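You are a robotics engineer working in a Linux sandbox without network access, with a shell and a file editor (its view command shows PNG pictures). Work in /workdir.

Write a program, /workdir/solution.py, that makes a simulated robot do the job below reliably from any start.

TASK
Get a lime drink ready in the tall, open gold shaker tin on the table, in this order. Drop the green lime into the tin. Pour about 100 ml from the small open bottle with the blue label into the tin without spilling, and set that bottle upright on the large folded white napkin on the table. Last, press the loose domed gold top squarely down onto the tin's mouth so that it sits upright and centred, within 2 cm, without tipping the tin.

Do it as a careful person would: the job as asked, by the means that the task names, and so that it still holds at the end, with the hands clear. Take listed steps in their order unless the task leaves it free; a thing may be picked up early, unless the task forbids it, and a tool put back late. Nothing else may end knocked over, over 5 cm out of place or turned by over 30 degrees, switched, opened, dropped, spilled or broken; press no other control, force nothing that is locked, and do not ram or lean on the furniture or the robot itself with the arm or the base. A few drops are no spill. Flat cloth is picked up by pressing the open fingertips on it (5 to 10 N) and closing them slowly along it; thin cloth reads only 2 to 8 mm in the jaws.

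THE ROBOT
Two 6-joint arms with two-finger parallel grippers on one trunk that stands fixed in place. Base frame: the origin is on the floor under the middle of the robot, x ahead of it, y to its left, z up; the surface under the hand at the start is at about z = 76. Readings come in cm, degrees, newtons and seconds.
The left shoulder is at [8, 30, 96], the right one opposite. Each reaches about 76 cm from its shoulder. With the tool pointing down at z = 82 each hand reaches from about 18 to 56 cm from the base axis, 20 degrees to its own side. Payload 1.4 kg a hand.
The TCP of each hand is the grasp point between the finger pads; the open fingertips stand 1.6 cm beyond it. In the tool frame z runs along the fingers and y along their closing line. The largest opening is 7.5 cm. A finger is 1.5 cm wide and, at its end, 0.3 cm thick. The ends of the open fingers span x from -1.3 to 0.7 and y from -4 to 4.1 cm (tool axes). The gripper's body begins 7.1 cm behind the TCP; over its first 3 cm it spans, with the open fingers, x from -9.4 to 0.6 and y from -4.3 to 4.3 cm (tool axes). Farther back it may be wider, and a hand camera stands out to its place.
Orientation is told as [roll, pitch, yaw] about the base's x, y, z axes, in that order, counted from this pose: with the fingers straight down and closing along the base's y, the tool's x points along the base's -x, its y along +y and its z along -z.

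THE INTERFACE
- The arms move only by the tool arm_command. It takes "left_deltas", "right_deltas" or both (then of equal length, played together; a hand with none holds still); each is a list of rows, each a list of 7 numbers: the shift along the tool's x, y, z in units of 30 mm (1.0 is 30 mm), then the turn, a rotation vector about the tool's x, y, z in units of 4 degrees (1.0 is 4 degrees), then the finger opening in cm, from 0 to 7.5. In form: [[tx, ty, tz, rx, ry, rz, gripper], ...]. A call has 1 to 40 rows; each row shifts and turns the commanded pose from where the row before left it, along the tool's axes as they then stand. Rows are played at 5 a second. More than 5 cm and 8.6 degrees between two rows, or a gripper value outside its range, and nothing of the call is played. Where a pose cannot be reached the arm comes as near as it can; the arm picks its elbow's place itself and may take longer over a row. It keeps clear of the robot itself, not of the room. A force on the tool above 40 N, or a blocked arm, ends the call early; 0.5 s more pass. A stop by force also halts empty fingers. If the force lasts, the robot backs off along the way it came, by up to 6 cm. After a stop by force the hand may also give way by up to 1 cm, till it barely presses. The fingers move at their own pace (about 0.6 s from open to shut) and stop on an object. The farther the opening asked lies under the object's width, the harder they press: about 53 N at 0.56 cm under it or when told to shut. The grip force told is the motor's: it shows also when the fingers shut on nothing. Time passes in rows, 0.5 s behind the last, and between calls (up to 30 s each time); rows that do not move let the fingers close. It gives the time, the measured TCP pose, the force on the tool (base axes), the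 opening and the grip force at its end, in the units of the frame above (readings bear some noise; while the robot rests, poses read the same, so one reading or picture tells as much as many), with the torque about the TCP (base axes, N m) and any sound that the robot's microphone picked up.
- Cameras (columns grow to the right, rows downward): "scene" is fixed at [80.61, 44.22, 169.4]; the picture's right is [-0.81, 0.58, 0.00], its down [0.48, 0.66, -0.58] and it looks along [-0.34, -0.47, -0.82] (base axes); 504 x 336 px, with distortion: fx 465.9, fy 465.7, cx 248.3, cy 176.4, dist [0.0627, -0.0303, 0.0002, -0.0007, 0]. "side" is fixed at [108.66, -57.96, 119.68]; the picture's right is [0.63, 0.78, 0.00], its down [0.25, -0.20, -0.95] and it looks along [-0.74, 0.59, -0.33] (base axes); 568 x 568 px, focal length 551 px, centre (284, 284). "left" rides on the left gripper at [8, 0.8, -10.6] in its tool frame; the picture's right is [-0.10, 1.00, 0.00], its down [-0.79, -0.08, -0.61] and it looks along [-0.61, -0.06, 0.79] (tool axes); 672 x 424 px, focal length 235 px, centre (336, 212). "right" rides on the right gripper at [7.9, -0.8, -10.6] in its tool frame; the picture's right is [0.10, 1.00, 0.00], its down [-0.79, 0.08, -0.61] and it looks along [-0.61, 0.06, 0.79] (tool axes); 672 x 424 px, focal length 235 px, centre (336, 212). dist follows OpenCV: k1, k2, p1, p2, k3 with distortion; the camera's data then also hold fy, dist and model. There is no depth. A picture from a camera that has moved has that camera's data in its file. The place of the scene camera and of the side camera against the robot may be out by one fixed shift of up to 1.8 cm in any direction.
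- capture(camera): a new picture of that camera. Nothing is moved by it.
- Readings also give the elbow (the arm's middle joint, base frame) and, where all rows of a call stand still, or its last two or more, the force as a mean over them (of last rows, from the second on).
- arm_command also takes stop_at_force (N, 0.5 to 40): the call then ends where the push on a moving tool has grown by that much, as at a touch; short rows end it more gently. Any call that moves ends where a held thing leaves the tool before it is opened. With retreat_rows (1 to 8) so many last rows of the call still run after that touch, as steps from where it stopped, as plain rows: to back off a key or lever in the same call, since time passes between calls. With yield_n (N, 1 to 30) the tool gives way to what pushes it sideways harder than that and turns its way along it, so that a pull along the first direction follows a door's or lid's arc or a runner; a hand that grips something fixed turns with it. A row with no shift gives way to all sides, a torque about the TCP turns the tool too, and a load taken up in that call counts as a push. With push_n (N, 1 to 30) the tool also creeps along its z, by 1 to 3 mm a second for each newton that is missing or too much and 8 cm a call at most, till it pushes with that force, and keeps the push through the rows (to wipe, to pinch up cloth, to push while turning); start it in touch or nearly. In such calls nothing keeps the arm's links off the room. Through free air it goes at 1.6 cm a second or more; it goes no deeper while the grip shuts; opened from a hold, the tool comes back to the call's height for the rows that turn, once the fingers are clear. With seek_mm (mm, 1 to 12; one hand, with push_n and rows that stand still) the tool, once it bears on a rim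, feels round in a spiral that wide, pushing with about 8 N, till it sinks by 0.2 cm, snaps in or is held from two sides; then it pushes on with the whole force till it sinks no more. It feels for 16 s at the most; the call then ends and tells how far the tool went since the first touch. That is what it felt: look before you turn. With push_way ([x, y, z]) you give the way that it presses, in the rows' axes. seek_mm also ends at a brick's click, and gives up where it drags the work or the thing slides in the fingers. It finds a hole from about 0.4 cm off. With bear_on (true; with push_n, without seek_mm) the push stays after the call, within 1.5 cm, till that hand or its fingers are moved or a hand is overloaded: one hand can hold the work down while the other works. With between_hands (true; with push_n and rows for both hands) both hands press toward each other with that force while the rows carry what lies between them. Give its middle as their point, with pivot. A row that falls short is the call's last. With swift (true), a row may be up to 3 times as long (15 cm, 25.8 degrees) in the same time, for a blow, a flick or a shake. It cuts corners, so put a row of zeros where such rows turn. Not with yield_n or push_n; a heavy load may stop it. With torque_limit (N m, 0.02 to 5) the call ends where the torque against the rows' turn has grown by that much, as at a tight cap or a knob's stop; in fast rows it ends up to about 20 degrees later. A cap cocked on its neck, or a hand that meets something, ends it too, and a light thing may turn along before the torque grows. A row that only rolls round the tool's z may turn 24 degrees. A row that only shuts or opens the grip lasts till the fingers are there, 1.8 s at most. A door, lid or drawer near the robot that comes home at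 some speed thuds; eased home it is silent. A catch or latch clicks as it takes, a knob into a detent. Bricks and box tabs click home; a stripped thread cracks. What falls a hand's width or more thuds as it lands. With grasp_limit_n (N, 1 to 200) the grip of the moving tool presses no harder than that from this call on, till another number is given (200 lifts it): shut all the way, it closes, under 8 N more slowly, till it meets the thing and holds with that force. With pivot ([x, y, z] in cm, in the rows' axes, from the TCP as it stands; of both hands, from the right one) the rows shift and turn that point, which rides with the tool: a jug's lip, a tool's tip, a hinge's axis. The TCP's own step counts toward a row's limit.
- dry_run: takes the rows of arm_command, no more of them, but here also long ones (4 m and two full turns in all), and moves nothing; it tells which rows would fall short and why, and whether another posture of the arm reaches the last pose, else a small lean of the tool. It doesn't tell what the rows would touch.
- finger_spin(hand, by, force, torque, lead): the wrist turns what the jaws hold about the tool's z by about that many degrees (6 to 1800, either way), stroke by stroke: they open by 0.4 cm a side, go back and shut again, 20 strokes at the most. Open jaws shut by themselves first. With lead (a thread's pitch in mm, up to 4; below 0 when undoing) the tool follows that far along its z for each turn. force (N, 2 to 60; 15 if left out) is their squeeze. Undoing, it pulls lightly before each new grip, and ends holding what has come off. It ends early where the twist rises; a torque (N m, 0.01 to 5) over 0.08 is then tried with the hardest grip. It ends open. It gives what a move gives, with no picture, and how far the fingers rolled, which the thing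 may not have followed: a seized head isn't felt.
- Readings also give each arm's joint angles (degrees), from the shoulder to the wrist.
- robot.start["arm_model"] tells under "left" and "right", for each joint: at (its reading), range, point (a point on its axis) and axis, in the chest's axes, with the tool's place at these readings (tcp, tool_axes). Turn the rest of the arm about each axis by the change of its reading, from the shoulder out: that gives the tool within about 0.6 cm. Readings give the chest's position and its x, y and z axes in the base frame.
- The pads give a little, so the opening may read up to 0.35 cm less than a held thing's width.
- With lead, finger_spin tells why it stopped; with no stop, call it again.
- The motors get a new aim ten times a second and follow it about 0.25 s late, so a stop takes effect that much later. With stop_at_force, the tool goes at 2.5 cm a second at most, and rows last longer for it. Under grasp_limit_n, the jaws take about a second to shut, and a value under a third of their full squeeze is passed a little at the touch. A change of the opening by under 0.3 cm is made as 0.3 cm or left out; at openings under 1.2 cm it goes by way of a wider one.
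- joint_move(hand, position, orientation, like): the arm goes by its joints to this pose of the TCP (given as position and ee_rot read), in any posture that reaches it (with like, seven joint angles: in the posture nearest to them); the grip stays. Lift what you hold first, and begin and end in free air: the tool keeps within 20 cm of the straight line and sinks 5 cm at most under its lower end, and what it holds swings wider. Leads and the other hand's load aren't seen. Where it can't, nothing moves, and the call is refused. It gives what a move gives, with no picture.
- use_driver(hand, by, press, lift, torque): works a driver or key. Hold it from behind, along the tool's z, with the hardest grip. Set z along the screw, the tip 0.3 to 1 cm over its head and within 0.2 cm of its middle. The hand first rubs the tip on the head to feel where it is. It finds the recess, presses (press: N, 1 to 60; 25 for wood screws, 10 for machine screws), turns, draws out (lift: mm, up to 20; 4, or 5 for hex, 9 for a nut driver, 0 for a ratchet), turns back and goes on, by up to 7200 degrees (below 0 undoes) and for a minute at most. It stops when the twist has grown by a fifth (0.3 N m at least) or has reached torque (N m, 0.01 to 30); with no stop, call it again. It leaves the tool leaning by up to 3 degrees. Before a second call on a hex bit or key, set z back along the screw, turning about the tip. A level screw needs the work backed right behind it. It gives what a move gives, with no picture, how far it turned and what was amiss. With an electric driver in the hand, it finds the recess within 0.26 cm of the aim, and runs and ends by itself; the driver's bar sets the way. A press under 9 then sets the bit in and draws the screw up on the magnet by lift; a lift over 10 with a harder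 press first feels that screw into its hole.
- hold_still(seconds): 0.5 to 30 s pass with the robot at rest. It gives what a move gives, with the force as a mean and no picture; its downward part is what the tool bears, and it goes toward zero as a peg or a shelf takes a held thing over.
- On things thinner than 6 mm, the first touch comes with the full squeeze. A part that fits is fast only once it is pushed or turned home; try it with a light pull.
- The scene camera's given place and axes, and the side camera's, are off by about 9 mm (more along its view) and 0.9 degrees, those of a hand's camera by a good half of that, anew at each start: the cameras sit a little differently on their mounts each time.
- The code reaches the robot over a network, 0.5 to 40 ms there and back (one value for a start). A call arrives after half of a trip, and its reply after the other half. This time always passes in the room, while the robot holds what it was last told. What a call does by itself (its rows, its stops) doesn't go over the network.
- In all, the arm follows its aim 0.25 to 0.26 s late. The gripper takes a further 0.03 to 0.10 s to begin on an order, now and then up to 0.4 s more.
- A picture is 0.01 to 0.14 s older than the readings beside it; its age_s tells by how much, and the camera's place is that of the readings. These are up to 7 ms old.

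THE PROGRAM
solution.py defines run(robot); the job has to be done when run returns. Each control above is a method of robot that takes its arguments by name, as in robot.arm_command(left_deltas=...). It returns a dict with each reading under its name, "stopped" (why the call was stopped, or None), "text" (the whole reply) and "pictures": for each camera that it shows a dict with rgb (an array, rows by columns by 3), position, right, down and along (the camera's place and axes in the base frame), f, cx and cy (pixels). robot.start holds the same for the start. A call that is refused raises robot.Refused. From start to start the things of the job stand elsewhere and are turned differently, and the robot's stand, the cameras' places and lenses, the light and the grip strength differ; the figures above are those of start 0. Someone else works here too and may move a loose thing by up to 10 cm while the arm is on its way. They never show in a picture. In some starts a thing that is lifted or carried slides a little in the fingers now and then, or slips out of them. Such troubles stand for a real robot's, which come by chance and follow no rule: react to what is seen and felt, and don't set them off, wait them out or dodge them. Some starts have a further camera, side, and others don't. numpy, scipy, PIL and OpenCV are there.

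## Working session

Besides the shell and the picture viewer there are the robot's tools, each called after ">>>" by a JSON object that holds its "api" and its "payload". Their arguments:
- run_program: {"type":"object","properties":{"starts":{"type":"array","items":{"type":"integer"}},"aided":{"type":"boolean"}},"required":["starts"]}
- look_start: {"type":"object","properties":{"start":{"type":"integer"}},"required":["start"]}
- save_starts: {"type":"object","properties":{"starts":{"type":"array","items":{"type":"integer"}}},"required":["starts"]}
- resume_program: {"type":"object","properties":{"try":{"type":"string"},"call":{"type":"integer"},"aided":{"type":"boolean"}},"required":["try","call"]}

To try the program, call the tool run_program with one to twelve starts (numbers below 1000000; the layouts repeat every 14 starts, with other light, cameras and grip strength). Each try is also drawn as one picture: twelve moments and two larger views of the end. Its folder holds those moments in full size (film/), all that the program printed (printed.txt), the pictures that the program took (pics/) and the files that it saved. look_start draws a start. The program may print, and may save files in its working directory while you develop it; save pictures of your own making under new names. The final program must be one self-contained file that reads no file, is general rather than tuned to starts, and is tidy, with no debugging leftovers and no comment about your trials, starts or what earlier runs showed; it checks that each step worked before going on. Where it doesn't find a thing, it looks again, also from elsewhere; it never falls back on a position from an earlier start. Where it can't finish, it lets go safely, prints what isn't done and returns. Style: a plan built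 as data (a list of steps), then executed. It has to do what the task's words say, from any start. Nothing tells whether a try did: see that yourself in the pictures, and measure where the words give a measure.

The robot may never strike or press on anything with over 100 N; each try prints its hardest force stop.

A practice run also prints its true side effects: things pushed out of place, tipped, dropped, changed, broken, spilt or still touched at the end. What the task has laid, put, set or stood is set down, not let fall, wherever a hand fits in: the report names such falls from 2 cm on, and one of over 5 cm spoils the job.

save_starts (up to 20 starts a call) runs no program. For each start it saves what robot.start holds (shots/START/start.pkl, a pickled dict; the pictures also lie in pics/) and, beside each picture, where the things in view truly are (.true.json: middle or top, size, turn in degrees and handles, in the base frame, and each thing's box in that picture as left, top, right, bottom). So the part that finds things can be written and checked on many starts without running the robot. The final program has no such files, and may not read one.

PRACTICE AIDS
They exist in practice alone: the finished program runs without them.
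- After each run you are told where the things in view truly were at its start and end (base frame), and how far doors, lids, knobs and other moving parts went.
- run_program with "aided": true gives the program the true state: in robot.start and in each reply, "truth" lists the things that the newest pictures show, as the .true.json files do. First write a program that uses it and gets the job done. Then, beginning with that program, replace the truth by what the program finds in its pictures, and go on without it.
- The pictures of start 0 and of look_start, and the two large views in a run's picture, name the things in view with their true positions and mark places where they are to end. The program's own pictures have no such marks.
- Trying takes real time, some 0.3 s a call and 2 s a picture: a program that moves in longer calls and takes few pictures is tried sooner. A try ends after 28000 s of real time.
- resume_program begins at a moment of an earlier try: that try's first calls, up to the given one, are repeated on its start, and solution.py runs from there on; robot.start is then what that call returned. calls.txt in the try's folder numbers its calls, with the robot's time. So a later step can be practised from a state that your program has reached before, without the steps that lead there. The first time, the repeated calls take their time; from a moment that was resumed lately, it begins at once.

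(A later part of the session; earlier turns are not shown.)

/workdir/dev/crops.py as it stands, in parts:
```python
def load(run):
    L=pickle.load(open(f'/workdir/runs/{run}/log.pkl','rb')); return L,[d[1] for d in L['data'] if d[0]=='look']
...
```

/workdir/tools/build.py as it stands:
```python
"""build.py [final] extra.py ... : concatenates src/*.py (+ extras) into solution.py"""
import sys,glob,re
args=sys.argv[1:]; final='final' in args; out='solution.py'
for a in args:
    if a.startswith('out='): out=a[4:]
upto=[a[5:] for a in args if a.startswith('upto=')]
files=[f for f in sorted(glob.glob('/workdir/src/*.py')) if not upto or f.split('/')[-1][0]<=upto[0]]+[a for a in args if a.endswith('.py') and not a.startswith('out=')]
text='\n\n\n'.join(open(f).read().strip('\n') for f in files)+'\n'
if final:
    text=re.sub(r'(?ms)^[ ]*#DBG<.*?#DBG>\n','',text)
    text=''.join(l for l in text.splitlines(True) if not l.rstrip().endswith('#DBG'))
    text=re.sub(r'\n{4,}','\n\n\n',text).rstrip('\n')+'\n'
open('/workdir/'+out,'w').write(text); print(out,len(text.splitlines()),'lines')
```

View /workdir/out/m1.png

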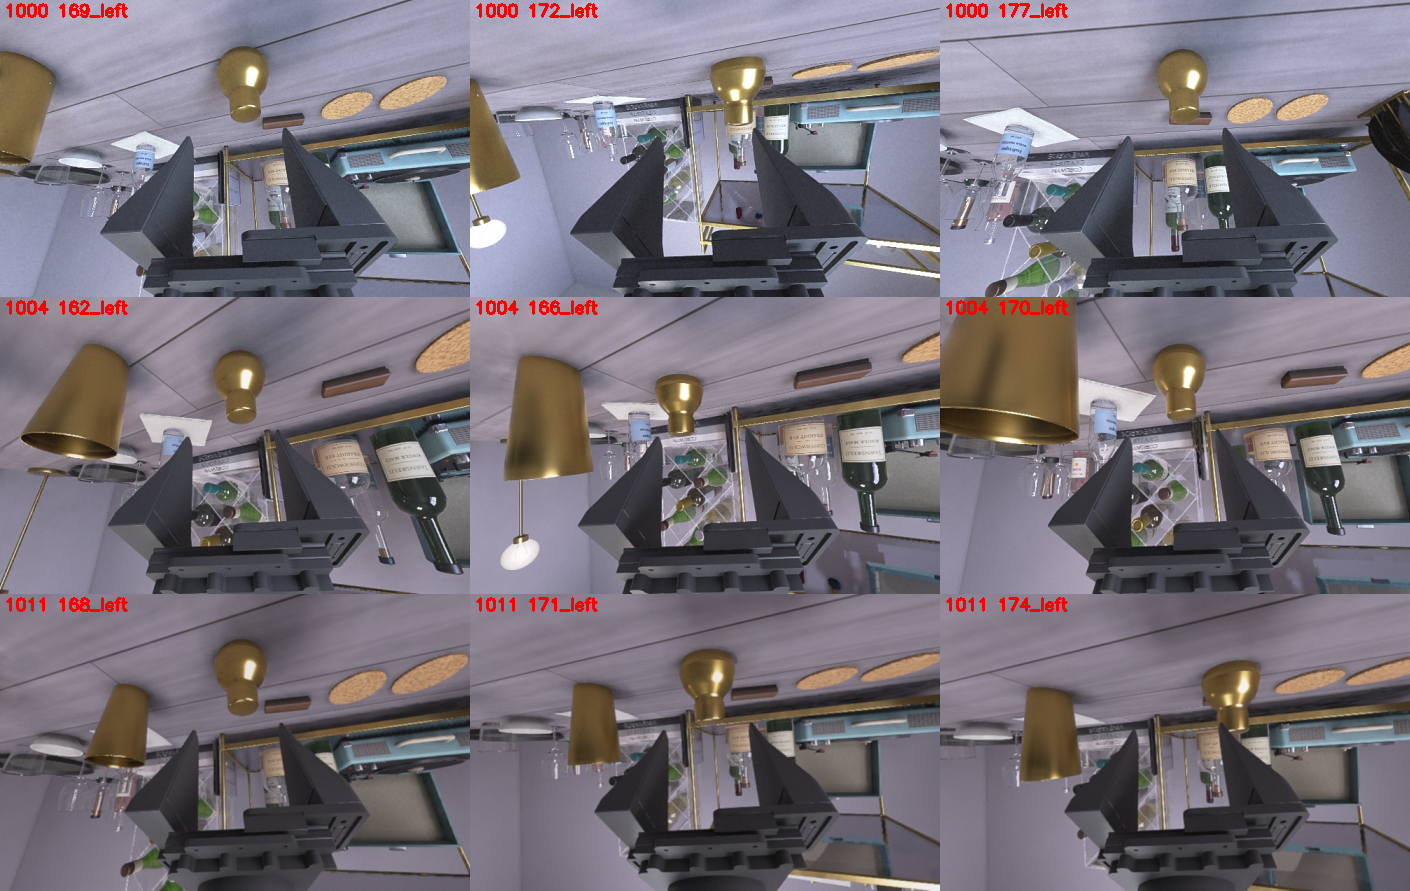

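```bash
cd /workdir && cat > tools/ends.py <<'E'
import cv2,numpy as np,glob,sys
tiles=[]
for d in sorted(glob.glob(f'/workdir/runs/{sys.argv[1]}_*')):
    f=cv2.imread(d+'/film.png'); im=f[600:1000,20:620]
    im=cv2.imread(sorted(glob.glob(d+'/film/*.png'))[-1])
    h,w=im.shape[:2]; s=min(480/w,330/h); im=cv2.resize(im,None,fx=s,fy=s,interpolation=cv2.INTER_AREA)
    t=np.zeros((330,480,3),np.uint8); t[:im.shape[0],:im.shape[1]]=im
    cv2.putText(t,d.split('start')[-1],(4,18),0,.6,(0,0,255),2); tiles.append(t)
while len(tiles)%3: tiles.append(tiles[0]*0)
cv2.imwrite('/workdir/out/m1.png',np.vstack([np.hstack(tiles[i:i+3]) for i in range(0,len(tiles),3)]))
E
python3 tools/ends.py 043
```

```text
(no output)
```

View /workdir/out/m1.png

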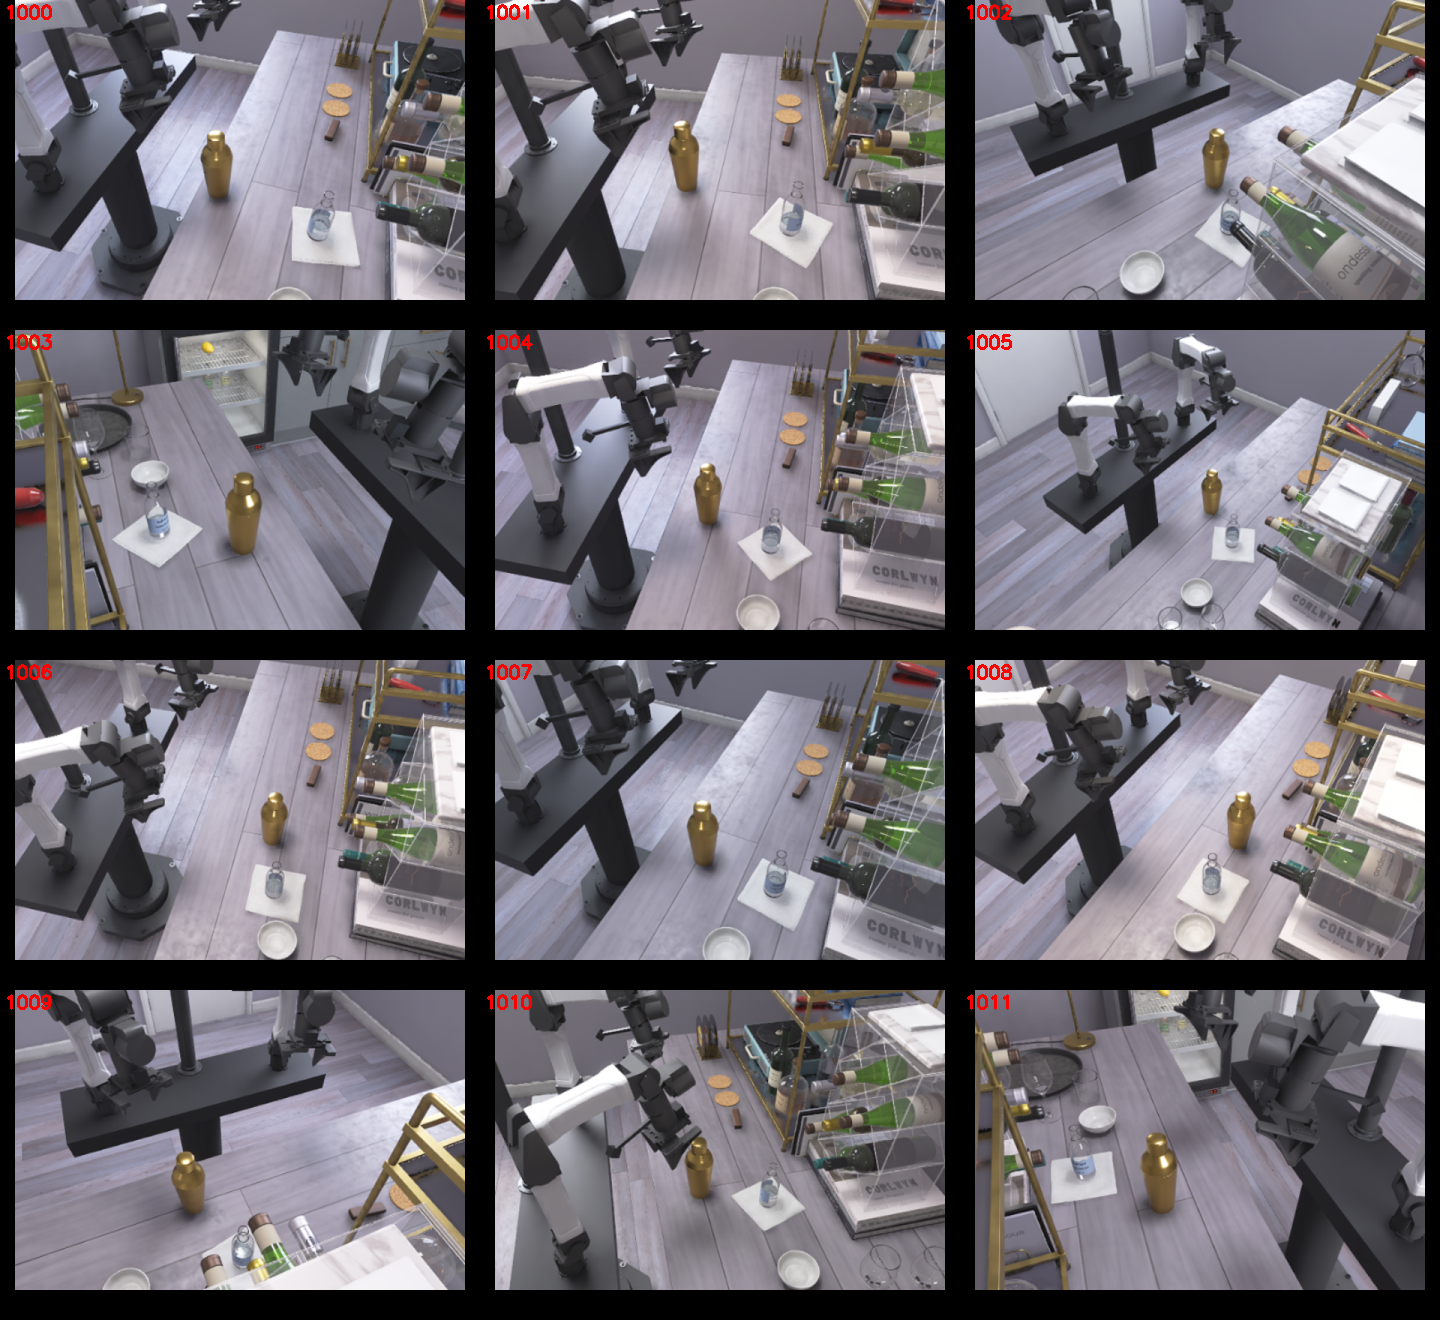

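>>> {"api": "run_program", "payload": {"starts": [1012,1013,20417,58231,93340,147905,260118,384562,471009,605273,738846,912354]}}

```text
start 1012: the program ran to its end; ended at 329 s after 210 calls; force stops 0; side effects: none; picture: runs/044_start1012/film.png
truly, at the start (base frame, cm): lime middle [47.3, 15.7, 78.3], turned -131.0 degrees; cocktail shaker middle [48.0, -4.9, 83.1], turned -146.0 degrees; soda water bottle middle [44.0, -20.9, 84.1], turned 54.0 degrees; folded napkin middle [77.0, -18.6, 76.3], turned -161.0 degrees; shaker top middle [60.0, 10.7, 80.6], turned -174.0 degrees; dip dish middle [72.0, -41.0, 78.0], turned -90.0 degrees; record brush middle [74.0, 25.0, 77.1], turned -98.0 degrees; middle table drawer middle [61.3, -5.0, 63.9], slid to 0.0 (shut 0.0, open 33.0); coaster middle [74.0, 51.0, 76.3], turned -90.0 degrees; tumbler middle [73.0, -56.0, 80.6], turned -90.0 degrees
truly, at the end (base frame, cm): lime middle [48.1, -4.9, 79.7], turned 146.0 degrees; cocktail shaker middle [48.1, -5.0, 83.1], turned -146.0 degrees; soda water bottle middle [73.3, -19.2, 84.7], turned 44.0 degrees; folded napkin middle [77.0, -18.6, 76.3], turned -160.0 degrees; shaker top middle [48.2, -5.0, 93.8], turned 161.0 degrees
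truly, parts that move: middle table drawer slides from 0 (shut) to 330 (open) mm: 0 at the start, 0 to 0 on the way, 0 at the end; left table drawer slides from 0 (shut) to 330 (open) mm: 0 at the start, 0 to 0 on the way, 0 at the end
About 102 of 193 ml have been poured.
The drink is ready.

start 1013: the program ran to its end; ended at 347 s after 210 calls; force stops 0; side effects: none; picture: runs/044_start1013/film.png
truly, at the start (base frame, cm): lime middle [41.1, -1.5, 78.3], turned 95.0 degrees; cocktail shaker middle [59.3, 4.1, 83.1], turned -19.0 degrees; soda water bottle middle [52.2, -25.5, 84.1], turned 156.0 degrees; folded napkin middle [72.8, -14.3, 76.3], turned 109.0 degrees; shaker top middle [49.4, 23.8, 80.6], turned -28.0 degrees; dip dish middle [72.0, -36.0, 78.0], turned -90.0 degrees; record brush middle [74.0, 30.0, 77.1], turned -98.0 degrees; coaster middle [74.0, 44.0, 76.3], turned -80.0 degrees; tumbler middle [73.0, -51.0, 80.6], turned -90.0 degrees; coaster middle [74.0, 56.0, 76.3], turned -90.0 degrees
truly, at the end (base frame, cm): cocktail shaker middle [59.3, 4.1, 83.1], turned -19.0 degrees; soda water bottle middle [72.0, -14.3, 84.7], turned 149.0 degrees; folded napkin middle [72.8, -14.3, 76.3], turned 109.0 degrees; shaker top middle [59.4, 4.0, 93.8], turned -43.0 degrees
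truly, parts that move: middle table drawer slides from 0 (shut) to 330 (open) mm: 0 at the start, 0 to 0 on the way, 0 at the end; right table drawer slides from 0 (shut) to 330 (open) mm: 0 at the start, 0 to 0 on the way, 0 at the end; left table drawer slides from 0 (shut) to 330 (open) mm: 0 at the start, 0 to 0 on the way, 0 at the end
About 112 of 196 ml have been poured.
The drink is ready.

start 20417: the program ran to its end; ended at 359 s after 218 calls; force stops 0; side effects: none; picture: runs/044_start20417/film.png
truly, at the start (base frame, cm): lime middle [41.1, -1.5, 78.3], turned 95.0 degrees; cocktail shaker middle [59.3, 4.1, 83.1], turned -19.0 degrees; soda water bottle middle [52.2, -25.5, 84.1], turned 156.0 degrees; folded napkin middle [72.8, -14.3, 76.3], turned 109.0 degrees; shaker top middle [49.4, 23.8, 80.6], turned -28.0 degrees; dip dish middle [72.0, -36.0, 78.0], turned -90.0 degrees; record brush middle [74.0, 30.0, 77.1], turned -98.0 degrees; coaster middle [74.0, 44.0, 76.3], turned -80.0 degrees; tumbler middle [73.0, -51.0, 80.6], turned -90.0 degrees; coaster middle [74.0, 56.0, 76.3], turned -90.0 degrees
truly, at the end (base frame, cm): lime middle [59.4, 4.1, 79.5], turned 44.0 degrees; cocktail shaker middle [59.3, 4.1, 83.1], turned -19.0 degrees; soda water bottle middle [72.2, -14.5, 84.7], turned 149.0 degrees; folded napkin middle [72.8, -14.3, 76.3], turned 109.0 degrees; shaker top middle [59.4, 4.0, 93.8], turned -45.0 degrees
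truly, parts that move: middle table drawer slides from 0 (shut) to 330 (open) mm: 0 at the start, 0 to 0 on the way, 0 at the end; right table drawer slides from 0 (shut) to 330 (open) mm: 0 at the start, 0 to 0 on the way, 0 at the end; left table drawer slides from 0 (shut) to 330 (open) mm: 0 at the start, 0 to 0 on the way, 0 at the end
About 98 of 182 ml have been poured.
Could not yet press the top onto the tin: the top is no longer where it was.
The drink is ready.

start 58231: the program ran to its end; ended at 353 s after 218 calls; force stops 0; side effects: none; picture: runs/044_start58231/film.png
truly, at the start (base frame, cm): lime middle [41.1, -1.5, 78.3], turned 95.0 degrees; cocktail shaker middle [59.3, 4.1, 83.1], turned -19.0 degrees; soda water bottle middle [52.2, -25.5, 84.1], turned 156.0 degrees; folded napkin middle [72.8, -14.3, 76.3], turned 109.0 degrees; shaker top middle [49.4, 23.8, 80.6], turned -28.0 degrees; dip dish middle [72.0, -36.0, 78.0], turned -90.0 degrees; record brush middle [74.0, 30.0, 77.1], turned -98.0 degrees; coaster middle [74.0, 44.0, 76.3], turned -80.0 degrees; tumbler middle [73.0, -51.0, 80.6], turned -90.0 degrees; coaster middle [74.0, 56.0, 76.3], turned -90.0 degrees
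truly, at the end (base frame, cm): lime middle [59.5, 4.0, 79.8], turned 52.0 degrees; cocktail shaker middle [59.3, 4.1, 83.1], turned -19.0 degrees; soda water bottle middle [72.2, -14.3, 84.7], turned 149.0 degrees; folded napkin middle [72.8, -14.3, 76.3], turned 109.0 degrees; shaker top middle [59.4, 4.0, 93.8], turned -46.0 degrees
truly, parts that move: middle table drawer slides from 0 (shut) to 330 (open) mm: 0 at the start, 0 to 0 on the way, 0 at the end; right table drawer slides from 0 (shut) to 330 (open) mm: 0 at the start, 0 to 0 on the way, 0 at the end; left table drawer slides from 0 (shut) to 330 (open) mm: 0 at the start, 0 to 0 on the way, 0 at the end
About 112 of 198 ml have been poured.
The drink is ready.

start 93340: the program ran to its end; ended at 384 s after 244 calls; force stops 0; side effects: none; picture: runs/044_start93340/film.png
truly, at the start (base frame, cm): lime middle [48.1, 10.6, 78.3], turned 39.0 degrees; cocktail shaker middle [42.9, -6.3, 83.1], turned -60.0 degrees; soda water bottle middle [35.4, -18.2, 84.1], turned -72.0 degrees; folded napkin middle [63.0, -15.3, 76.3], turned -70.0 degrees; shaker top middle [44.4, 21.7, 80.6], turned -83.0 degrees; dip dish middle [62.0, -41.0, 78.0], turned -90.0 degrees; record brush middle [64.0, 25.0, 77.1], turned -98.0 degrees; coaster middle [64.0, 39.0, 76.3], turned -80.0 degrees; coaster middle [64.0, 51.0, 76.3], turned -90.0 degrees; tumbler middle [63.0, -56.0, 80.6], turned -90.0 degrees; left table drawer middle [51.3, 53.7, 63.9], slid to 0.0 (shut 0.0, open 33.0); middle table drawer middle [51.3, -5.0, 63.9], slid to 0.0 (shut 0.0, open 33.0); foil capsule middle [76.9, -22.9, 97.9], turned 90.0 degrees; screw cap middle [77.1, -15.3, 90.0], turned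 90.0 degrees; wine glass middle [76.0, -51.0, 86.2], turned -90.0 degrees; whisky bottle middle [83.0, 33.5, 94.3], turned -80.0 degrees
truly, at the end (base frame, cm): lime middle [42.9, -6.3, 79.2], turned 0.0 degrees; cocktail shaker middle [42.9, -6.3, 83.1], turned -60.0 degrees; soda water bottle middle [62.3, -15.8, 84.7], turned -121.0 degrees; folded napkin middle [63.0, -15.3, 76.3], turned -70.0 degrees; shaker top middle [42.8, -6.4, 93.8], turned -110.0 degrees; screw cap middle [76.2, -22.9, 112.7], turned 90.0 degrees
truly, parts that move: left table drawer slides from 0 (shut) to 330 (open) mm: 0 at the start, 0 to 0 on the way, 0 at the end; middle table drawer slides from 0 (shut) to 330 (open) mm: 0 at the start, 0 to 0 on the way, 0 at the end
Could not yet pour 100 ml into the tin: stopped in row 8 (right hand): the held thing left the tool; the commanded pose is now the measured one.
About 102 of 177 ml have been poured.
The drink is ready.

start 147905: the program ran to its end; ended at 359 s after 219 calls; force stops 0; side effects: none; picture: runs/044_start147905/film.png
truly, at the start (base frame, cm): lime middle [48.7, 18.7, 78.3], turned -115.0 degrees; cocktail shaker middle [54.8, -2.7, 83.1], turned 158.0 degrees; soda water bottle middle [44.9, -18.0, 84.1], turned -142.0 degrees; folded napkin middle [74.2, -13.9, 76.3], turned 125.0 degrees; shaker top middle [62.0, 14.1, 80.6], turned 2.0 degrees; dip dish middle [72.0, -36.0, 78.0], turned -90.0 degrees; record brush middle [74.0, 30.0, 77.1], turned -98.0 degrees; coaster middle [74.0, 44.0, 76.3], turned -80.0 degrees; tumbler middle [73.0, -51.0, 80.6], turned -90.0 degrees; coaster middle [74.0, 56.0, 76.3], turned -90.0 degrees
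truly, at the end (base frame, cm): lime middle [54.8, -2.8, 79.5], turned -37.0 degrees; cocktail shaker middle [54.8, -2.8, 83.1], turned 158.0 degrees; soda water bottle middle [73.1, -14.0, 84.7], turned -146.0 degrees; folded napkin middle [74.2, -13.9, 76.3], turned 125.0 degrees; shaker top middle [54.7, -2.8, 93.8], turned -14.0 degrees
truly, parts that move: middle table drawer slides from 0 (shut) to 330 (open) mm: 0 at the start, 0 to 0 on the way, 0 at the end; left table drawer slides from 0 (shut) to 330 (open) mm: 0 at the start, 0 to 0 on the way, 0 at the end
About 97 of 198 ml have been poured.
The drink is ready.

start 260118: the program ran to its end; ended at 373 s after 226 calls; force stops 0; side effects: none; picture: runs/044_start260118/film.png
truly, at the start (base frame, cm): lime middle [47.6, 23.5, 78.3], turned 35.0 degrees; cocktail shaker middle [63.9, -0.4, 83.1], turned -165.0 degrees; soda water bottle middle [49.5, -4.2, 84.1], turned 161.0 degrees; folded napkin middle [69.0, -20.0, 76.3], turned -90.0 degrees; shaker top middle [66.0, 14.2, 80.6], turned 142.0 degrees; dip dish middle [72.0, -36.0, 78.0], turned -90.0 degrees; record brush middle [74.0, 30.0, 77.1], turned -98.0 degrees; coaster middle [74.0, 44.0, 76.3], turned -80.0 degrees; tumbler middle [73.0, -51.0, 80.6], turned -90.0 degrees; coaster middle [74.0, 56.0, 76.3], turned -90.0 degrees
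truly, at the end (base frame, cm): lime middle [64.3, -0.4, 79.7], turned -35.0 degrees; cocktail shaker middle [64.2, -0.4, 83.1], turned -166.0 degrees; soda water bottle middle [68.3, -20.0, 84.7], turned 140.0 degrees; folded napkin middle [69.0, -20.0, 76.3], turned -90.0 degrees; shaker top middle [64.2, -0.6, 93.8], turned 126.0 degrees
truly, parts that move: middle table drawer slides from 0 (shut) to 330 (open) mm: 0 at the start, 0 to 0 on the way, 0 at the end; left table drawer slides from 0 (shut) to 330 (open) mm: 0 at the start, 0 to 0 on the way, 0 at the end
About 100 of 178 ml have been poured.
The drink is ready.

start 384562: the program ran to its end; ended at 403 s after 238 calls; force stops 0; side effects: none; picture: runs/044_start384562/film.png
truly, at the start (base frame, cm): lime middle [42.8, 10.6, 78.3], turned 100.0 degrees; cocktail shaker middle [46.1, -9.0, 83.1], turned 79.0 degrees; soda water bottle middle [46.1, -24.6, 84.1], turned 159.0 degrees; folded napkin middle [68.6, -16.6, 76.3], turned -133.0 degrees; shaker top middle [57.7, 7.8, 80.6], turned -123.0 degrees; record brush middle [69.0, 25.0, 77.1], turned -98.0 degrees; coaster middle [69.0, 39.0, 76.3], turned -80.0 degrees; coaster middle [69.0, 51.0, 76.3], turned -90.0 degrees; dip dish middle [67.0, -41.0, 78.0], turned -90.0 degrees; middle table drawer middle [56.3, -5.0, 63.9], slid to 0.0 (shut 0.0, open 33.0)
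truly, at the end (base frame, cm): lime middle [46.4, -9.1, 79.8], turned 144.0 degrees; cocktail shaker middle [46.3, -9.2, 83.1], turned 80.0 degrees; soda water bottle middle [67.8, -16.9, 84.7], turned -166.0 degrees; folded napkin middle [68.6, -16.6, 76.3], turned -133.0 degrees; shaker top middle [46.2, -9.2, 93.8], turned -143.0 degrees
truly, parts that move: middle table drawer slides from 0 (shut) to 330 (open) mm: 0 at the start, 0 to 0 on the way, 0 at the end
Could not yet pour 100 ml into the tin: the bottle is no longer where it was.
Could not yet pour 100 ml into the tin: the bottle is no longer where it was.
About 100 of 155 ml have been poured.
The drink is ready.

start 471009: the program ran to its end; ended at 331 s after 205 calls; force stops 0; side effects: none; picture: runs/044_start471009/film.png
truly, at the start (base frame, cm): lime middle [50.9, 13.1, 78.3], turned -98.0 degrees; cocktail shaker middle [44.9, 0.5, 83.1], turned -84.0 degrees; soda water bottle middle [51.2, -24.8, 84.1], turned 70.0 degrees; folded napkin middle [70.4, -10.9, 76.3], turned 62.0 degrees; shaker top middle [65.3, 8.6, 80.6], turned -88.0 degrees; dip dish middle [67.0, -36.0, 78.0], turned -90.0 degrees; record brush middle [69.0, 30.0, 77.1], turned -98.0 degrees; coaster middle [69.0, 44.0, 76.3], turned -80.0 degrees; tumbler middle [68.0, -51.0, 80.6], turned -90.0 degrees; coaster middle [69.0, 56.0, 76.3], turned -90.0 degrees; wine glass middle [81.0, -46.0, 86.2], turned -90.0 degrees; foil capsule middle [81.9, -17.9, 97.9], turned 90.0 degrees
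truly, at the end (base frame, cm): lime middle [44.8, 0.4, 78.9], turned -101.0 degrees; cocktail shaker middle [44.9, 0.4, 83.1], turned -84.0 degrees; soda water bottle middle [69.7, -11.1, 84.7], turned 89.0 degrees; folded napkin middle [70.4, -10.9, 76.3], turned 62.0 degrees; shaker top middle [44.8, 0.5, 93.8], turned -111.0 degrees
truly, parts that move: middle table drawer slides from 0 (shut) to 330 (open) mm: 0 at the start, 0 to 0 on the way, 0 at the end
About 101 of 189 ml have been poured.
The drink is ready.

start 605273: the program ran to its end; ended at 323 s after 207 calls; force stops 0; side effects: none; picture: runs/044_start605273/film.png
truly, at the start (base frame, cm): lime middle [41.0, 21.6, 78.3], turned 139.0 degrees; cocktail shaker middle [45.5, 0.6, 83.1], turned -18.0 degrees; soda water bottle middle [39.6, -24.8, 84.1], turned -121.0 degrees; folded napkin middle [63.7, -8.5, 76.3], turned -147.0 degrees; shaker top middle [62.9, 10.5, 80.6], turned -78.0 degrees; record brush middle [69.0, 30.0, 77.1], turned -98.0 degrees; coaster middle [69.0, 44.0, 76.3], turned -80.0 degrees; dip dish middle [67.0, -36.0, 78.0], turned -90.0 degrees; coaster middle [69.0, 56.0, 76.3], turned -90.0 degrees; middle table drawer middle [56.3, 0.0, 63.9], slid to 0.0 (shut 0.0, open 33.0); tumbler middle [68.0, -51.0, 80.6], turned -90.0 degrees
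truly, at the end (base frame, cm): lime middle [45.6, 0.6, 79.6], turned 176.0 degrees; cocktail shaker middle [45.6, 0.6, 83.1], turned -18.0 degrees; soda water bottle middle [63.0, -8.7, 84.7], turned -144.0 degrees; folded napkin middle [63.7, -8.5, 76.3], turned -147.0 degrees; shaker top middle [45.6, 0.5, 93.8], turned -96.0 degrees
truly, parts that move: middle table drawer slides from 0 (shut) to 330 (open) mm: 0 at the start, 0 to 0 on the way, 0 at the end
About 106 of 187 ml have been poured.
The drink is ready.

start 738846: the program ran to its end; ended at 348 s after 215 calls; force stops 0; side effects: none; picture: runs/044_start738846/film.png
truly, at the start (base frame, cm): lime middle [42.8, 10.6, 78.3], turned 100.0 degrees; cocktail shaker middle [46.1, -9.0, 83.1], turned 79.0 degrees; soda water bottle middle [46.1, -24.6, 84.1], turned 159.0 degrees; folded napkin middle [68.6, -16.6, 76.3], turned -133.0 degrees; shaker top middle [57.7, 7.8, 80.6], turned -123.0 degrees; record brush middle [69.0, 25.0, 77.1], turned -98.0 degrees; coaster middle [69.0, 39.0, 76.3], turned -80.0 degrees; coaster middle [69.0, 51.0, 76.3], turned -90.0 degrees; dip dish middle [67.0, -41.0, 78.0], turned -90.0 degrees; middle table drawer middle [56.3, -5.0, 63.9], slid to 0.0 (shut 0.0, open 33.0)
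truly, at the end (base frame, cm): lime middle [46.1, -9.0, 79.2], turned 141.0 degrees; cocktail shaker middle [46.1, -9.0, 83.1], turned 79.0 degrees; soda water bottle middle [67.3, -16.7, 84.7], turned 173.0 degrees; folded napkin middle [68.6, -16.6, 76.3], turned -133.0 degrees; shaker top middle [46.1, -9.1, 93.8], turned -144.0 degrees
truly, parts that move: middle table drawer slides from 0 (shut) to 330 (open) mm: 0 at the start, 0 to 0 on the way, 0 at the end
About 97 of 200 ml have been poured.
The drink is ready.

start 912354: the program ran to its end; ended at 350 s after 228 calls; force stops 0; side effects: none; picture: runs/044_start912354/film.png
truly, at the start (base frame, cm): lime middle [48.1, 10.6, 78.3], turned 39.0 degrees; cocktail shaker middle [42.9, -6.3, 83.1], turned -60.0 degrees; soda water bottle middle [35.4, -18.2, 84.1], turned -72.0 degrees; folded napkin middle [63.0, -15.3, 76.3], turned -70.0 degrees; shaker top middle [44.4, 21.7, 80.6], turned -83.0 degrees; dip dish middle [62.0, -41.0, 78.0], turned -90.0 degrees; record brush middle [64.0, 25.0, 77.1], turned -98.0 degrees; coaster middle [64.0, 39.0, 76.3], turned -80.0 degrees; coaster middle [64.0, 51.0, 76.3], turned -90.0 degrees; tumbler middle [63.0, -56.0, 80.6], turned -90.0 degrees; foil capsule middle [76.9, -22.9, 97.9], turned 90.0 degrees; screw cap middle [77.1, -15.3, 90.0], turned 90.0 degrees; wine glass middle [76.0, -51.0, 86.2], turned -90.0 degrees; whisky bottle middle [83.0, 33.5, 94.3], turned -80.0 degrees; screw cap middle [76.2, -7.6, 97.5], turned 90.0 degrees; screw cap middle [76.2, -22.9, 112.7], turned 90.0 degrees
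truly, at the end (base frame, cm): lime middle [42.9, -6.5, 79.8], turned -1.0 degrees; cocktail shaker middle [42.9, -6.3, 83.1], turned -60.0 degrees; soda water bottle middle [62.2, -15.7, 84.7], turned -119.0 degrees; folded napkin middle [63.0, -15.3, 76.3], turned -70.0 degrees; shaker top middle [42.8, -6.4, 93.8], turned -134.0 degrees
truly, parts that move: middle table drawer slides from 0 (shut) to 330 (open) mm: 0 at the start, 0 to 0 on the way, 0 at the end; power and volume knob turns from 0 (shut) to 240 (open) degrees: 0 at the start, 0 to 0 on the way, 0 at the end; speed knob turns from 0 (shut) to 60 (open) degrees: 60 at the start, 60 to 60 on the way, 60 at the end
About 103 of 153 ml have been poured.
Could not yet press the top onto the tin: the top is no longer where it was.
The drink is ready.
```

```bash
cd /workdir && python3 - <<'E'
import cv2,numpy as np,glob,os,json
for s in (1013,384562):
    fs=sorted(glob.glob(f'runs/044_start{s}/pics/*.png'))
    print(s,[(os.path.basename(f)[:5], np.round(json.load(open(f[:-3]+'json'))['position']).astype(int).tolist()) for f in fs if np.round(json.load(open(f[:-3]+'json'))['position'])[0]!=22])
E
```

```text
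1013 [('000_l', [32, 31, 99]), ('000_r', [32, -31, 99]), ('000_s', [98, -81, 185]), ('000_s', [60, 84, 133]), ('010_l', [30, 38, 110]), ('014_r', [30, -38, 110]), ('018_l', [24, 17, 108]), ('022_r', [23, -15, 108]), ('026_r', [38, -21, 96]), ('030_r', [40, -18, 96]), ('033_r', [40, -16, 93]), ('037_r', [40, -14, 90]), ('041_r', [40, -13, 88]), ('046_r', [40, -11, 86]), ('052_r', [40, -11, 95]), ('056_l', [50, 26, 97]), ('063_r', [48, -3, 97]), ('068_r', [47, -3, 91]), ('080_r', [33, -17, 102]), ('082_r', [32, -27, 101]), ('085_r', [35, -38, 102]), ('087_r', [32, -31, 101]), ('092_r', [29, -35, 83]), ('095_r', [33, -34, 82]), ('099_r', [36, -32, 82]), ('102_r', [38, -32, 82]), ('108_r', [40, -31, 81]), ('113_r', [40, -31, 91]), ('115_l', [41, 14, 100]), ('120_r', [43, 9, 94]), ('125_r', [43, 10, 93]), ('143_r', [43, 10, 95]), ('146_r', [43, 10, 96]), ('150_r', [59, -18, 89]), ('155_r', [59, -18, 84]), ('166_r', [49, -20, 99]), ('167_r', [49, -20, 99]), ('171_l', [29, 28, 98]), ('174_l', [25, 29, 86]), ('177_l', [29, 28, 85]), ('180_l', [32, 28, 84]), ('184_l', [34, 27, 83]), ('189_l', [37, 27, 82]), ('193_l', [36, 27, 91]), ('196_r', [39, -8, 97]), ('200_l', [48, 11, 102]), ('203_r', [33, -12, 112]), ('209_l', [48, 11, 98]), ('210_r', [33, -12, 112]), ('215_l', [48, 11, 96]), ('216_r', [33, -12, 112]), ('229_l', [48, 11, 96]), ('230_r', [33, -12, 112]), ('242_l', [39, 15, 107]), ('246_r', [39, -8, 108])]
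384562 [('000_l', [32, 31, 99]), ('000_r', [23, -31, 99]), ('000_s', [91, -102, 160]), ('000_s', [72, 80, 135]), ('010_l', [30, 38, 110]), ('014_r', [30, -38, 110]), ('018_l', [25, 17, 109]), ('022_r', [23, -15, 108]), ('026_l', [40, 31, 96]), ('029_l', [42, 29, 96]), ('033_l', [43, 26, 93]), ('036_l', [43, 24, 90]), ('040_l', [43, 23, 88]), ('048_l', [43, 22, 85]), ('053_l', [43, 22, 95]), ('056_r', [27, -18, 101]), ('061_l', [39, 2, 96]), ('066_l', [39, 1, 89]), ('078_r', [26, -17, 102]), ('080_r', [25, -27, 102]), ('083_r', [29, -37, 102]), ('085_r', [25, -27, 102]), ('090_r', [29, -28, 92]), ('094_l', [28, 4, 105]), ('099_r', [29, -35, 102]), ('104_r', [29, -29, 92]), ('107_l', [35, 3, 101]), ('111_r', [31, -29, 88]), ('114_l', [31, 0, 102]), ('121_r', [32, -11, 102]), ('125_r', [23, -15, 82]), ('129_r', [26, -17, 82]), ('132_r', [29, -18, 81]), ('135_r', [32, -19, 81]), ('140_r', [34, -20, 81]), ('144_r', [34, -20, 90]), ('147_l', [36, 9, 102]), ('152_r', [52, -25, 94]), ('156_r', [52, -25, 94]), ('171_r', [53, -25, 93]), ('175_r', [53, -25, 95]), ('177_r', [55, -21, 89]), ('182_r', [55, -20, 83]), ('186_l', [47, 9, 97]), ('198_r', [44, -22, 99]), ('199_r', [44, -22, 99]), ('202_l', [40, 17, 99]), ('206_l', [36, 19, 86]), ('209_l', [39, 17, 85]), ('212_l', [43, 16, 84]), ('215_l', [45, 15, 83]), ('219_l', [47, 14, 82]), ('224_l', [46, 14, 91]), ('226_r', [27, -19, 101]), ('230_l', [38, 2, 102]), ('234_r', [18, -23, 111]), ('239_l', [38, 2, 98]), ('240_r', [18, -23, 111]), ('244_l', [38, 1, 96]), ('245_r', [18, -23, 111]), ('259_l', [39, 1, 96]), ('260_r', [18, -23, 111]), ('272_r', [27, -19, 112]), ('275_l', [31, 9, 108])]
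```

View /workdir/runs/044_start1013/film.png

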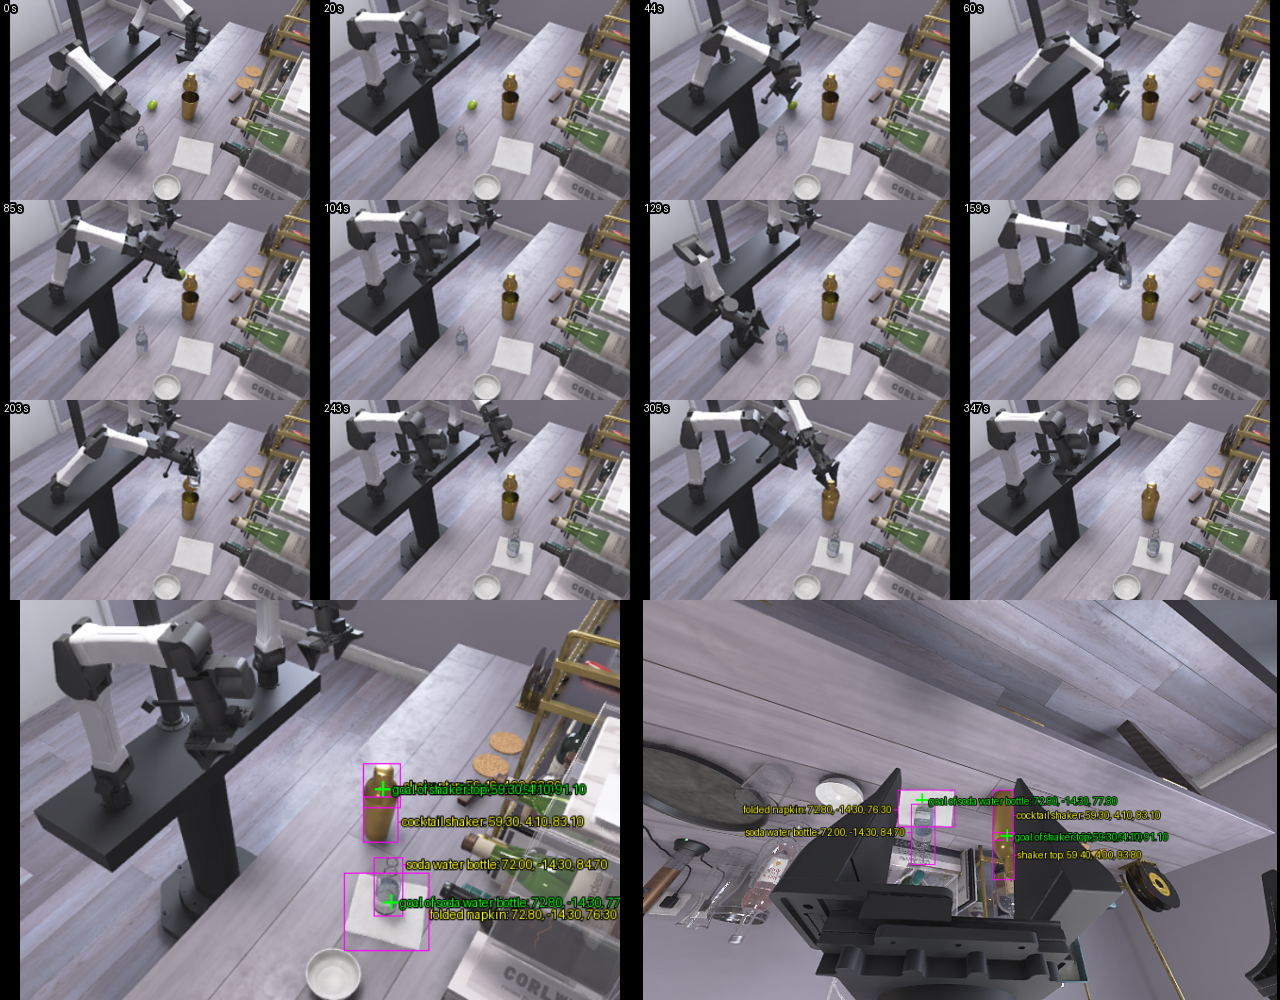

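```bash
cd /workdir && python3 - <<'E'
import cv2,numpy as np,glob,os
fs=sorted(glob.glob('runs/044_start1013/film/*.png'))
t=[]
for i in (1,4,5,6,9):
    im=cv2.imread(fs[i]); h,w=im.shape[:2]
    cx,cy=int(w*(190-10)/300),int(h*98/200); r=int(w*0.07)
    c=cv2.resize(im[cy-r:cy+r,cx-r:cx+r],(282,282),interpolation=cv2.INTER_CUBIC); cv2.putText(c,os.path.basename(fs[i]),(4,16),0,.5,(0,0,255),1); t.append(c)
top=np.hstack(t)
rows=[]
for ns in (['085_right','090_right','099_right'],['104_right','111_right','121_right']):
    r=[]
    for n in ns:
        im=cv2.imread(f'runs/044_start384562/pics/{n}.png'); im=cv2.resize(im,(470,297),interpolation=cv2.INTER_AREA)
        cv2.putText(im,f'384562 {n}',(4,16),0,.55,(0,0,255),2); r.append(im)
    rows.append(np.hstack(r))
cv2.imwrite('out/m1.png',np.vstack([top]+rows))
E
```

```text
(no output)
```

View /workdir/out/m1.png

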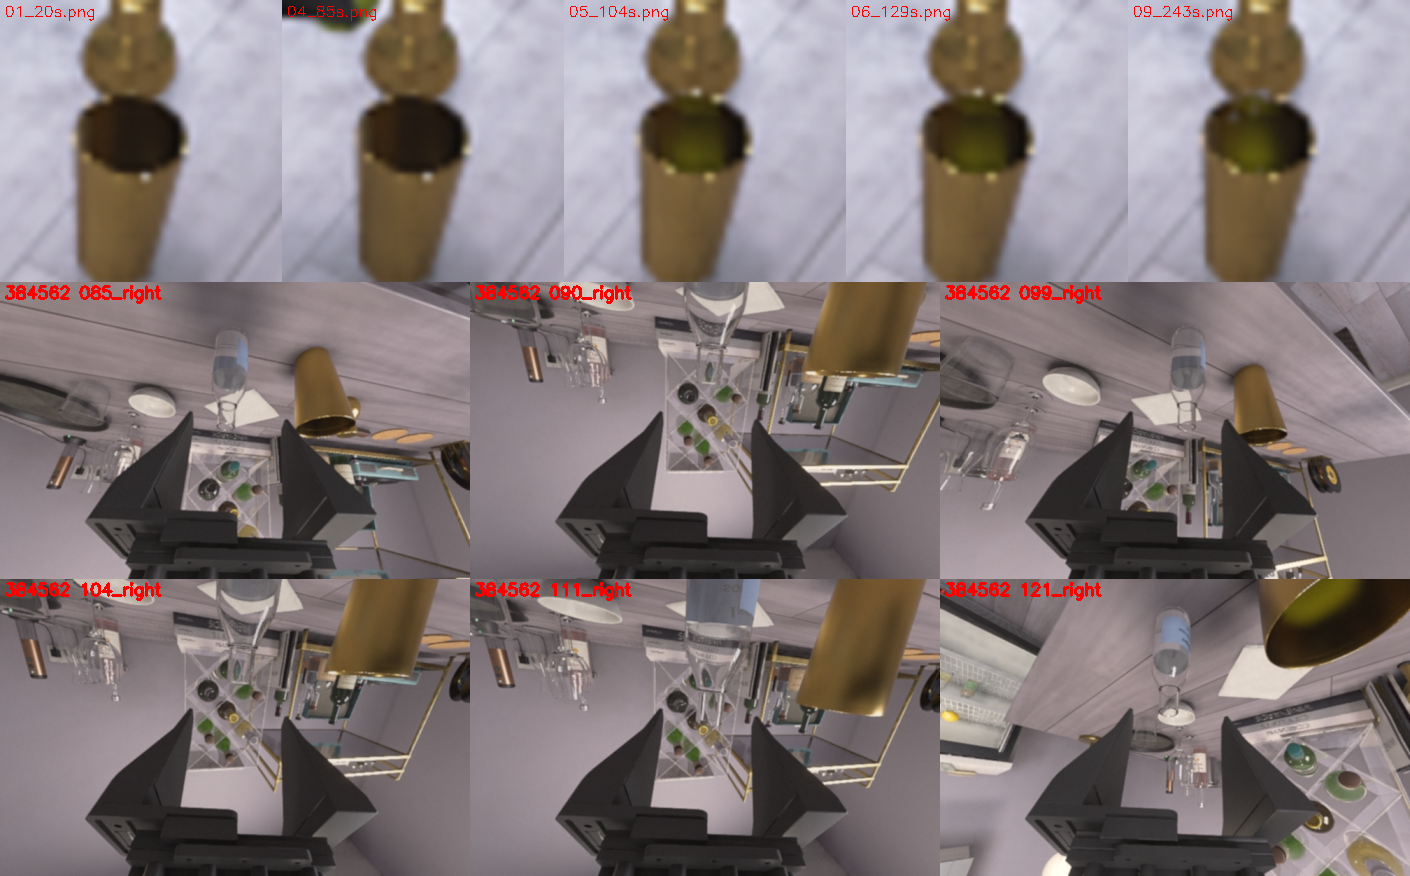

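```bash
cd /workdir && cp solution.py out/final_606ffa.py && rm -rf src_bak4 && cp -r src src_bak4 && python3 tools/build.py dev/dbg.py
```

```text
solution.py 1895 lines
```

>>> {"api": "run_program", "payload": {"starts": [384562,1013,58231], "aided": true}}

```text
start 384562: the program ran to its end; ended at 407 s after 240 calls; force stops 0; side effects: none; picture: runs/045_start384562/film.png
truly, at the start (base frame, cm): lime middle [42.8, 10.6, 78.3], turned 100.0 degrees; cocktail shaker middle [46.1, -9.0, 83.1], turned 79.0 degrees; soda water bottle middle [46.1, -24.6, 84.1], turned 159.0 degrees; folded napkin middle [68.6, -16.6, 76.3], turned -133.0 degrees; shaker top middle [57.7, 7.8, 80.6], turned -123.0 degrees; record brush middle [69.0, 25.0, 77.1], turned -98.0 degrees; coaster middle [69.0, 39.0, 76.3], turned -80.0 degrees; coaster middle [69.0, 51.0, 76.3], turned -90.0 degrees; dip dish middle [67.0, -41.0, 78.0], turned -90.0 degrees; middle table drawer middle [56.3, -5.0, 63.9], slid to 0.0 (shut 0.0, open 33.0)
truly, at the end (base frame, cm): lime middle [46.1, -9.0, 79.7], turned 137.0 degrees; cocktail shaker middle [46.1, -9.1, 83.1], turned 79.0 degrees; soda water bottle middle [67.7, -16.9, 84.7], turned 169.0 degrees; folded napkin middle [68.6, -16.6, 76.3], turned -133.0 degrees; shaker top middle [46.1, -9.1, 93.8], turned -145.0 degrees
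truly, parts that move: middle table drawer slides from 0 (shut) to 330 (open) mm: 0 at the start, 0 to 0 on the way, 0 at the end
Could not yet pour 100 ml into the tin: the bottle cannot be seen.
About 103 of 156 ml have been poured.
The drink is ready.

start 1013: the program ran to its end; ended at 376 s after 225 calls; force stops 0; side effects: none; picture: runs/045_start1013/film.png
truly, at the start (base frame, cm): lime middle [41.1, -1.5, 78.3], turned 95.0 degrees; cocktail shaker middle [59.3, 4.1, 83.1], turned -19.0 degrees; soda water bottle middle [52.2, -25.5, 84.1], turned 156.0 degrees; folded napkin middle [72.8, -14.3, 76.3], turned 109.0 degrees; shaker top middle [49.4, 23.8, 80.6], turned -28.0 degrees; dip dish middle [72.0, -36.0, 78.0], turned -90.0 degrees; record brush middle [74.0, 30.0, 77.1], turned -98.0 degrees; coaster middle [74.0, 44.0, 76.3], turned -80.0 degrees; tumbler middle [73.0, -51.0, 80.6], turned -90.0 degrees; coaster middle [74.0, 56.0, 76.3], turned -90.0 degrees
truly, at the end (base frame, cm): cocktail shaker middle [55.8, 9.2, 83.1], turned -14.0 degrees; soda water bottle middle [72.0, -14.4, 84.7], turned 148.0 degrees; folded napkin middle [72.8, -14.3, 76.3], turned 109.0 degrees; shaker top middle [55.8, 9.1, 93.8], turned -42.0 degrees
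truly, parts that move: middle table drawer slides from 0 (shut) to 330 (open) mm: 0 at the start, 0 to 0 on the way, 0 at the end; right table drawer slides from 0 (shut) to 330 (open) mm: 0 at the start, 0 to 0 on the way, 0 at the end; left table drawer slides from 0 (shut) to 330 (open) mm: 0 at the start, 0 to 0 on the way, 0 at the end
About 101 of 197 ml have been poured.
The drink is ready.

start 58231: the program ran to its end; ended at 346 s after 211 calls; force stops 0; side effects: none; picture: runs/045_start58231/film.png
truly, at the start (base frame, cm): lime middle [41.1, -1.5, 78.3], turned 95.0 degrees; cocktail shaker middle [59.3, 4.1, 83.1], turned -19.0 degrees; soda water bottle middle [52.2, -25.5, 84.1], turned 156.0 degrees; folded napkin middle [72.8, -14.3, 76.3], turned 109.0 degrees; shaker top middle [49.4, 23.8, 80.6], turned -28.0 degrees; dip dish middle [72.0, -36.0, 78.0], turned -90.0 degrees; record brush middle [74.0, 30.0, 77.1], turned -98.0 degrees; coaster middle [74.0, 44.0, 76.3], turned -80.0 degrees; tumbler middle [73.0, -51.0, 80.6], turned -90.0 degrees; coaster middle [74.0, 56.0, 76.3], turned -90.0 degrees
truly, at the end (base frame, cm): lime middle [59.3, 4.1, 79.6], turned 25.0 degrees; cocktail shaker middle [59.3, 4.1, 83.1], turned -19.0 degrees; soda water bottle middle [72.0, -14.3, 84.7], turned 148.0 degrees; folded napkin middle [72.8, -14.3, 76.3], turned 109.0 degrees; shaker top middle [59.3, 4.0, 93.8], turned -46.0 degrees
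truly, parts that move: middle table drawer slides from 0 (shut) to 330 (open) mm: 0 at the start, 0 to 0 on the way, 0 at the end; right table drawer slides from 0 (shut) to 330 (open) mm: 0 at the start, 0 to 0 on the way, 0 at the end; left table drawer slides from 0 (shut) to 330 (open) mm: 0 at the start, 0 to 0 on the way, 0 at the end
About 101 of 197 ml have been poured.
The drink is ready.
```

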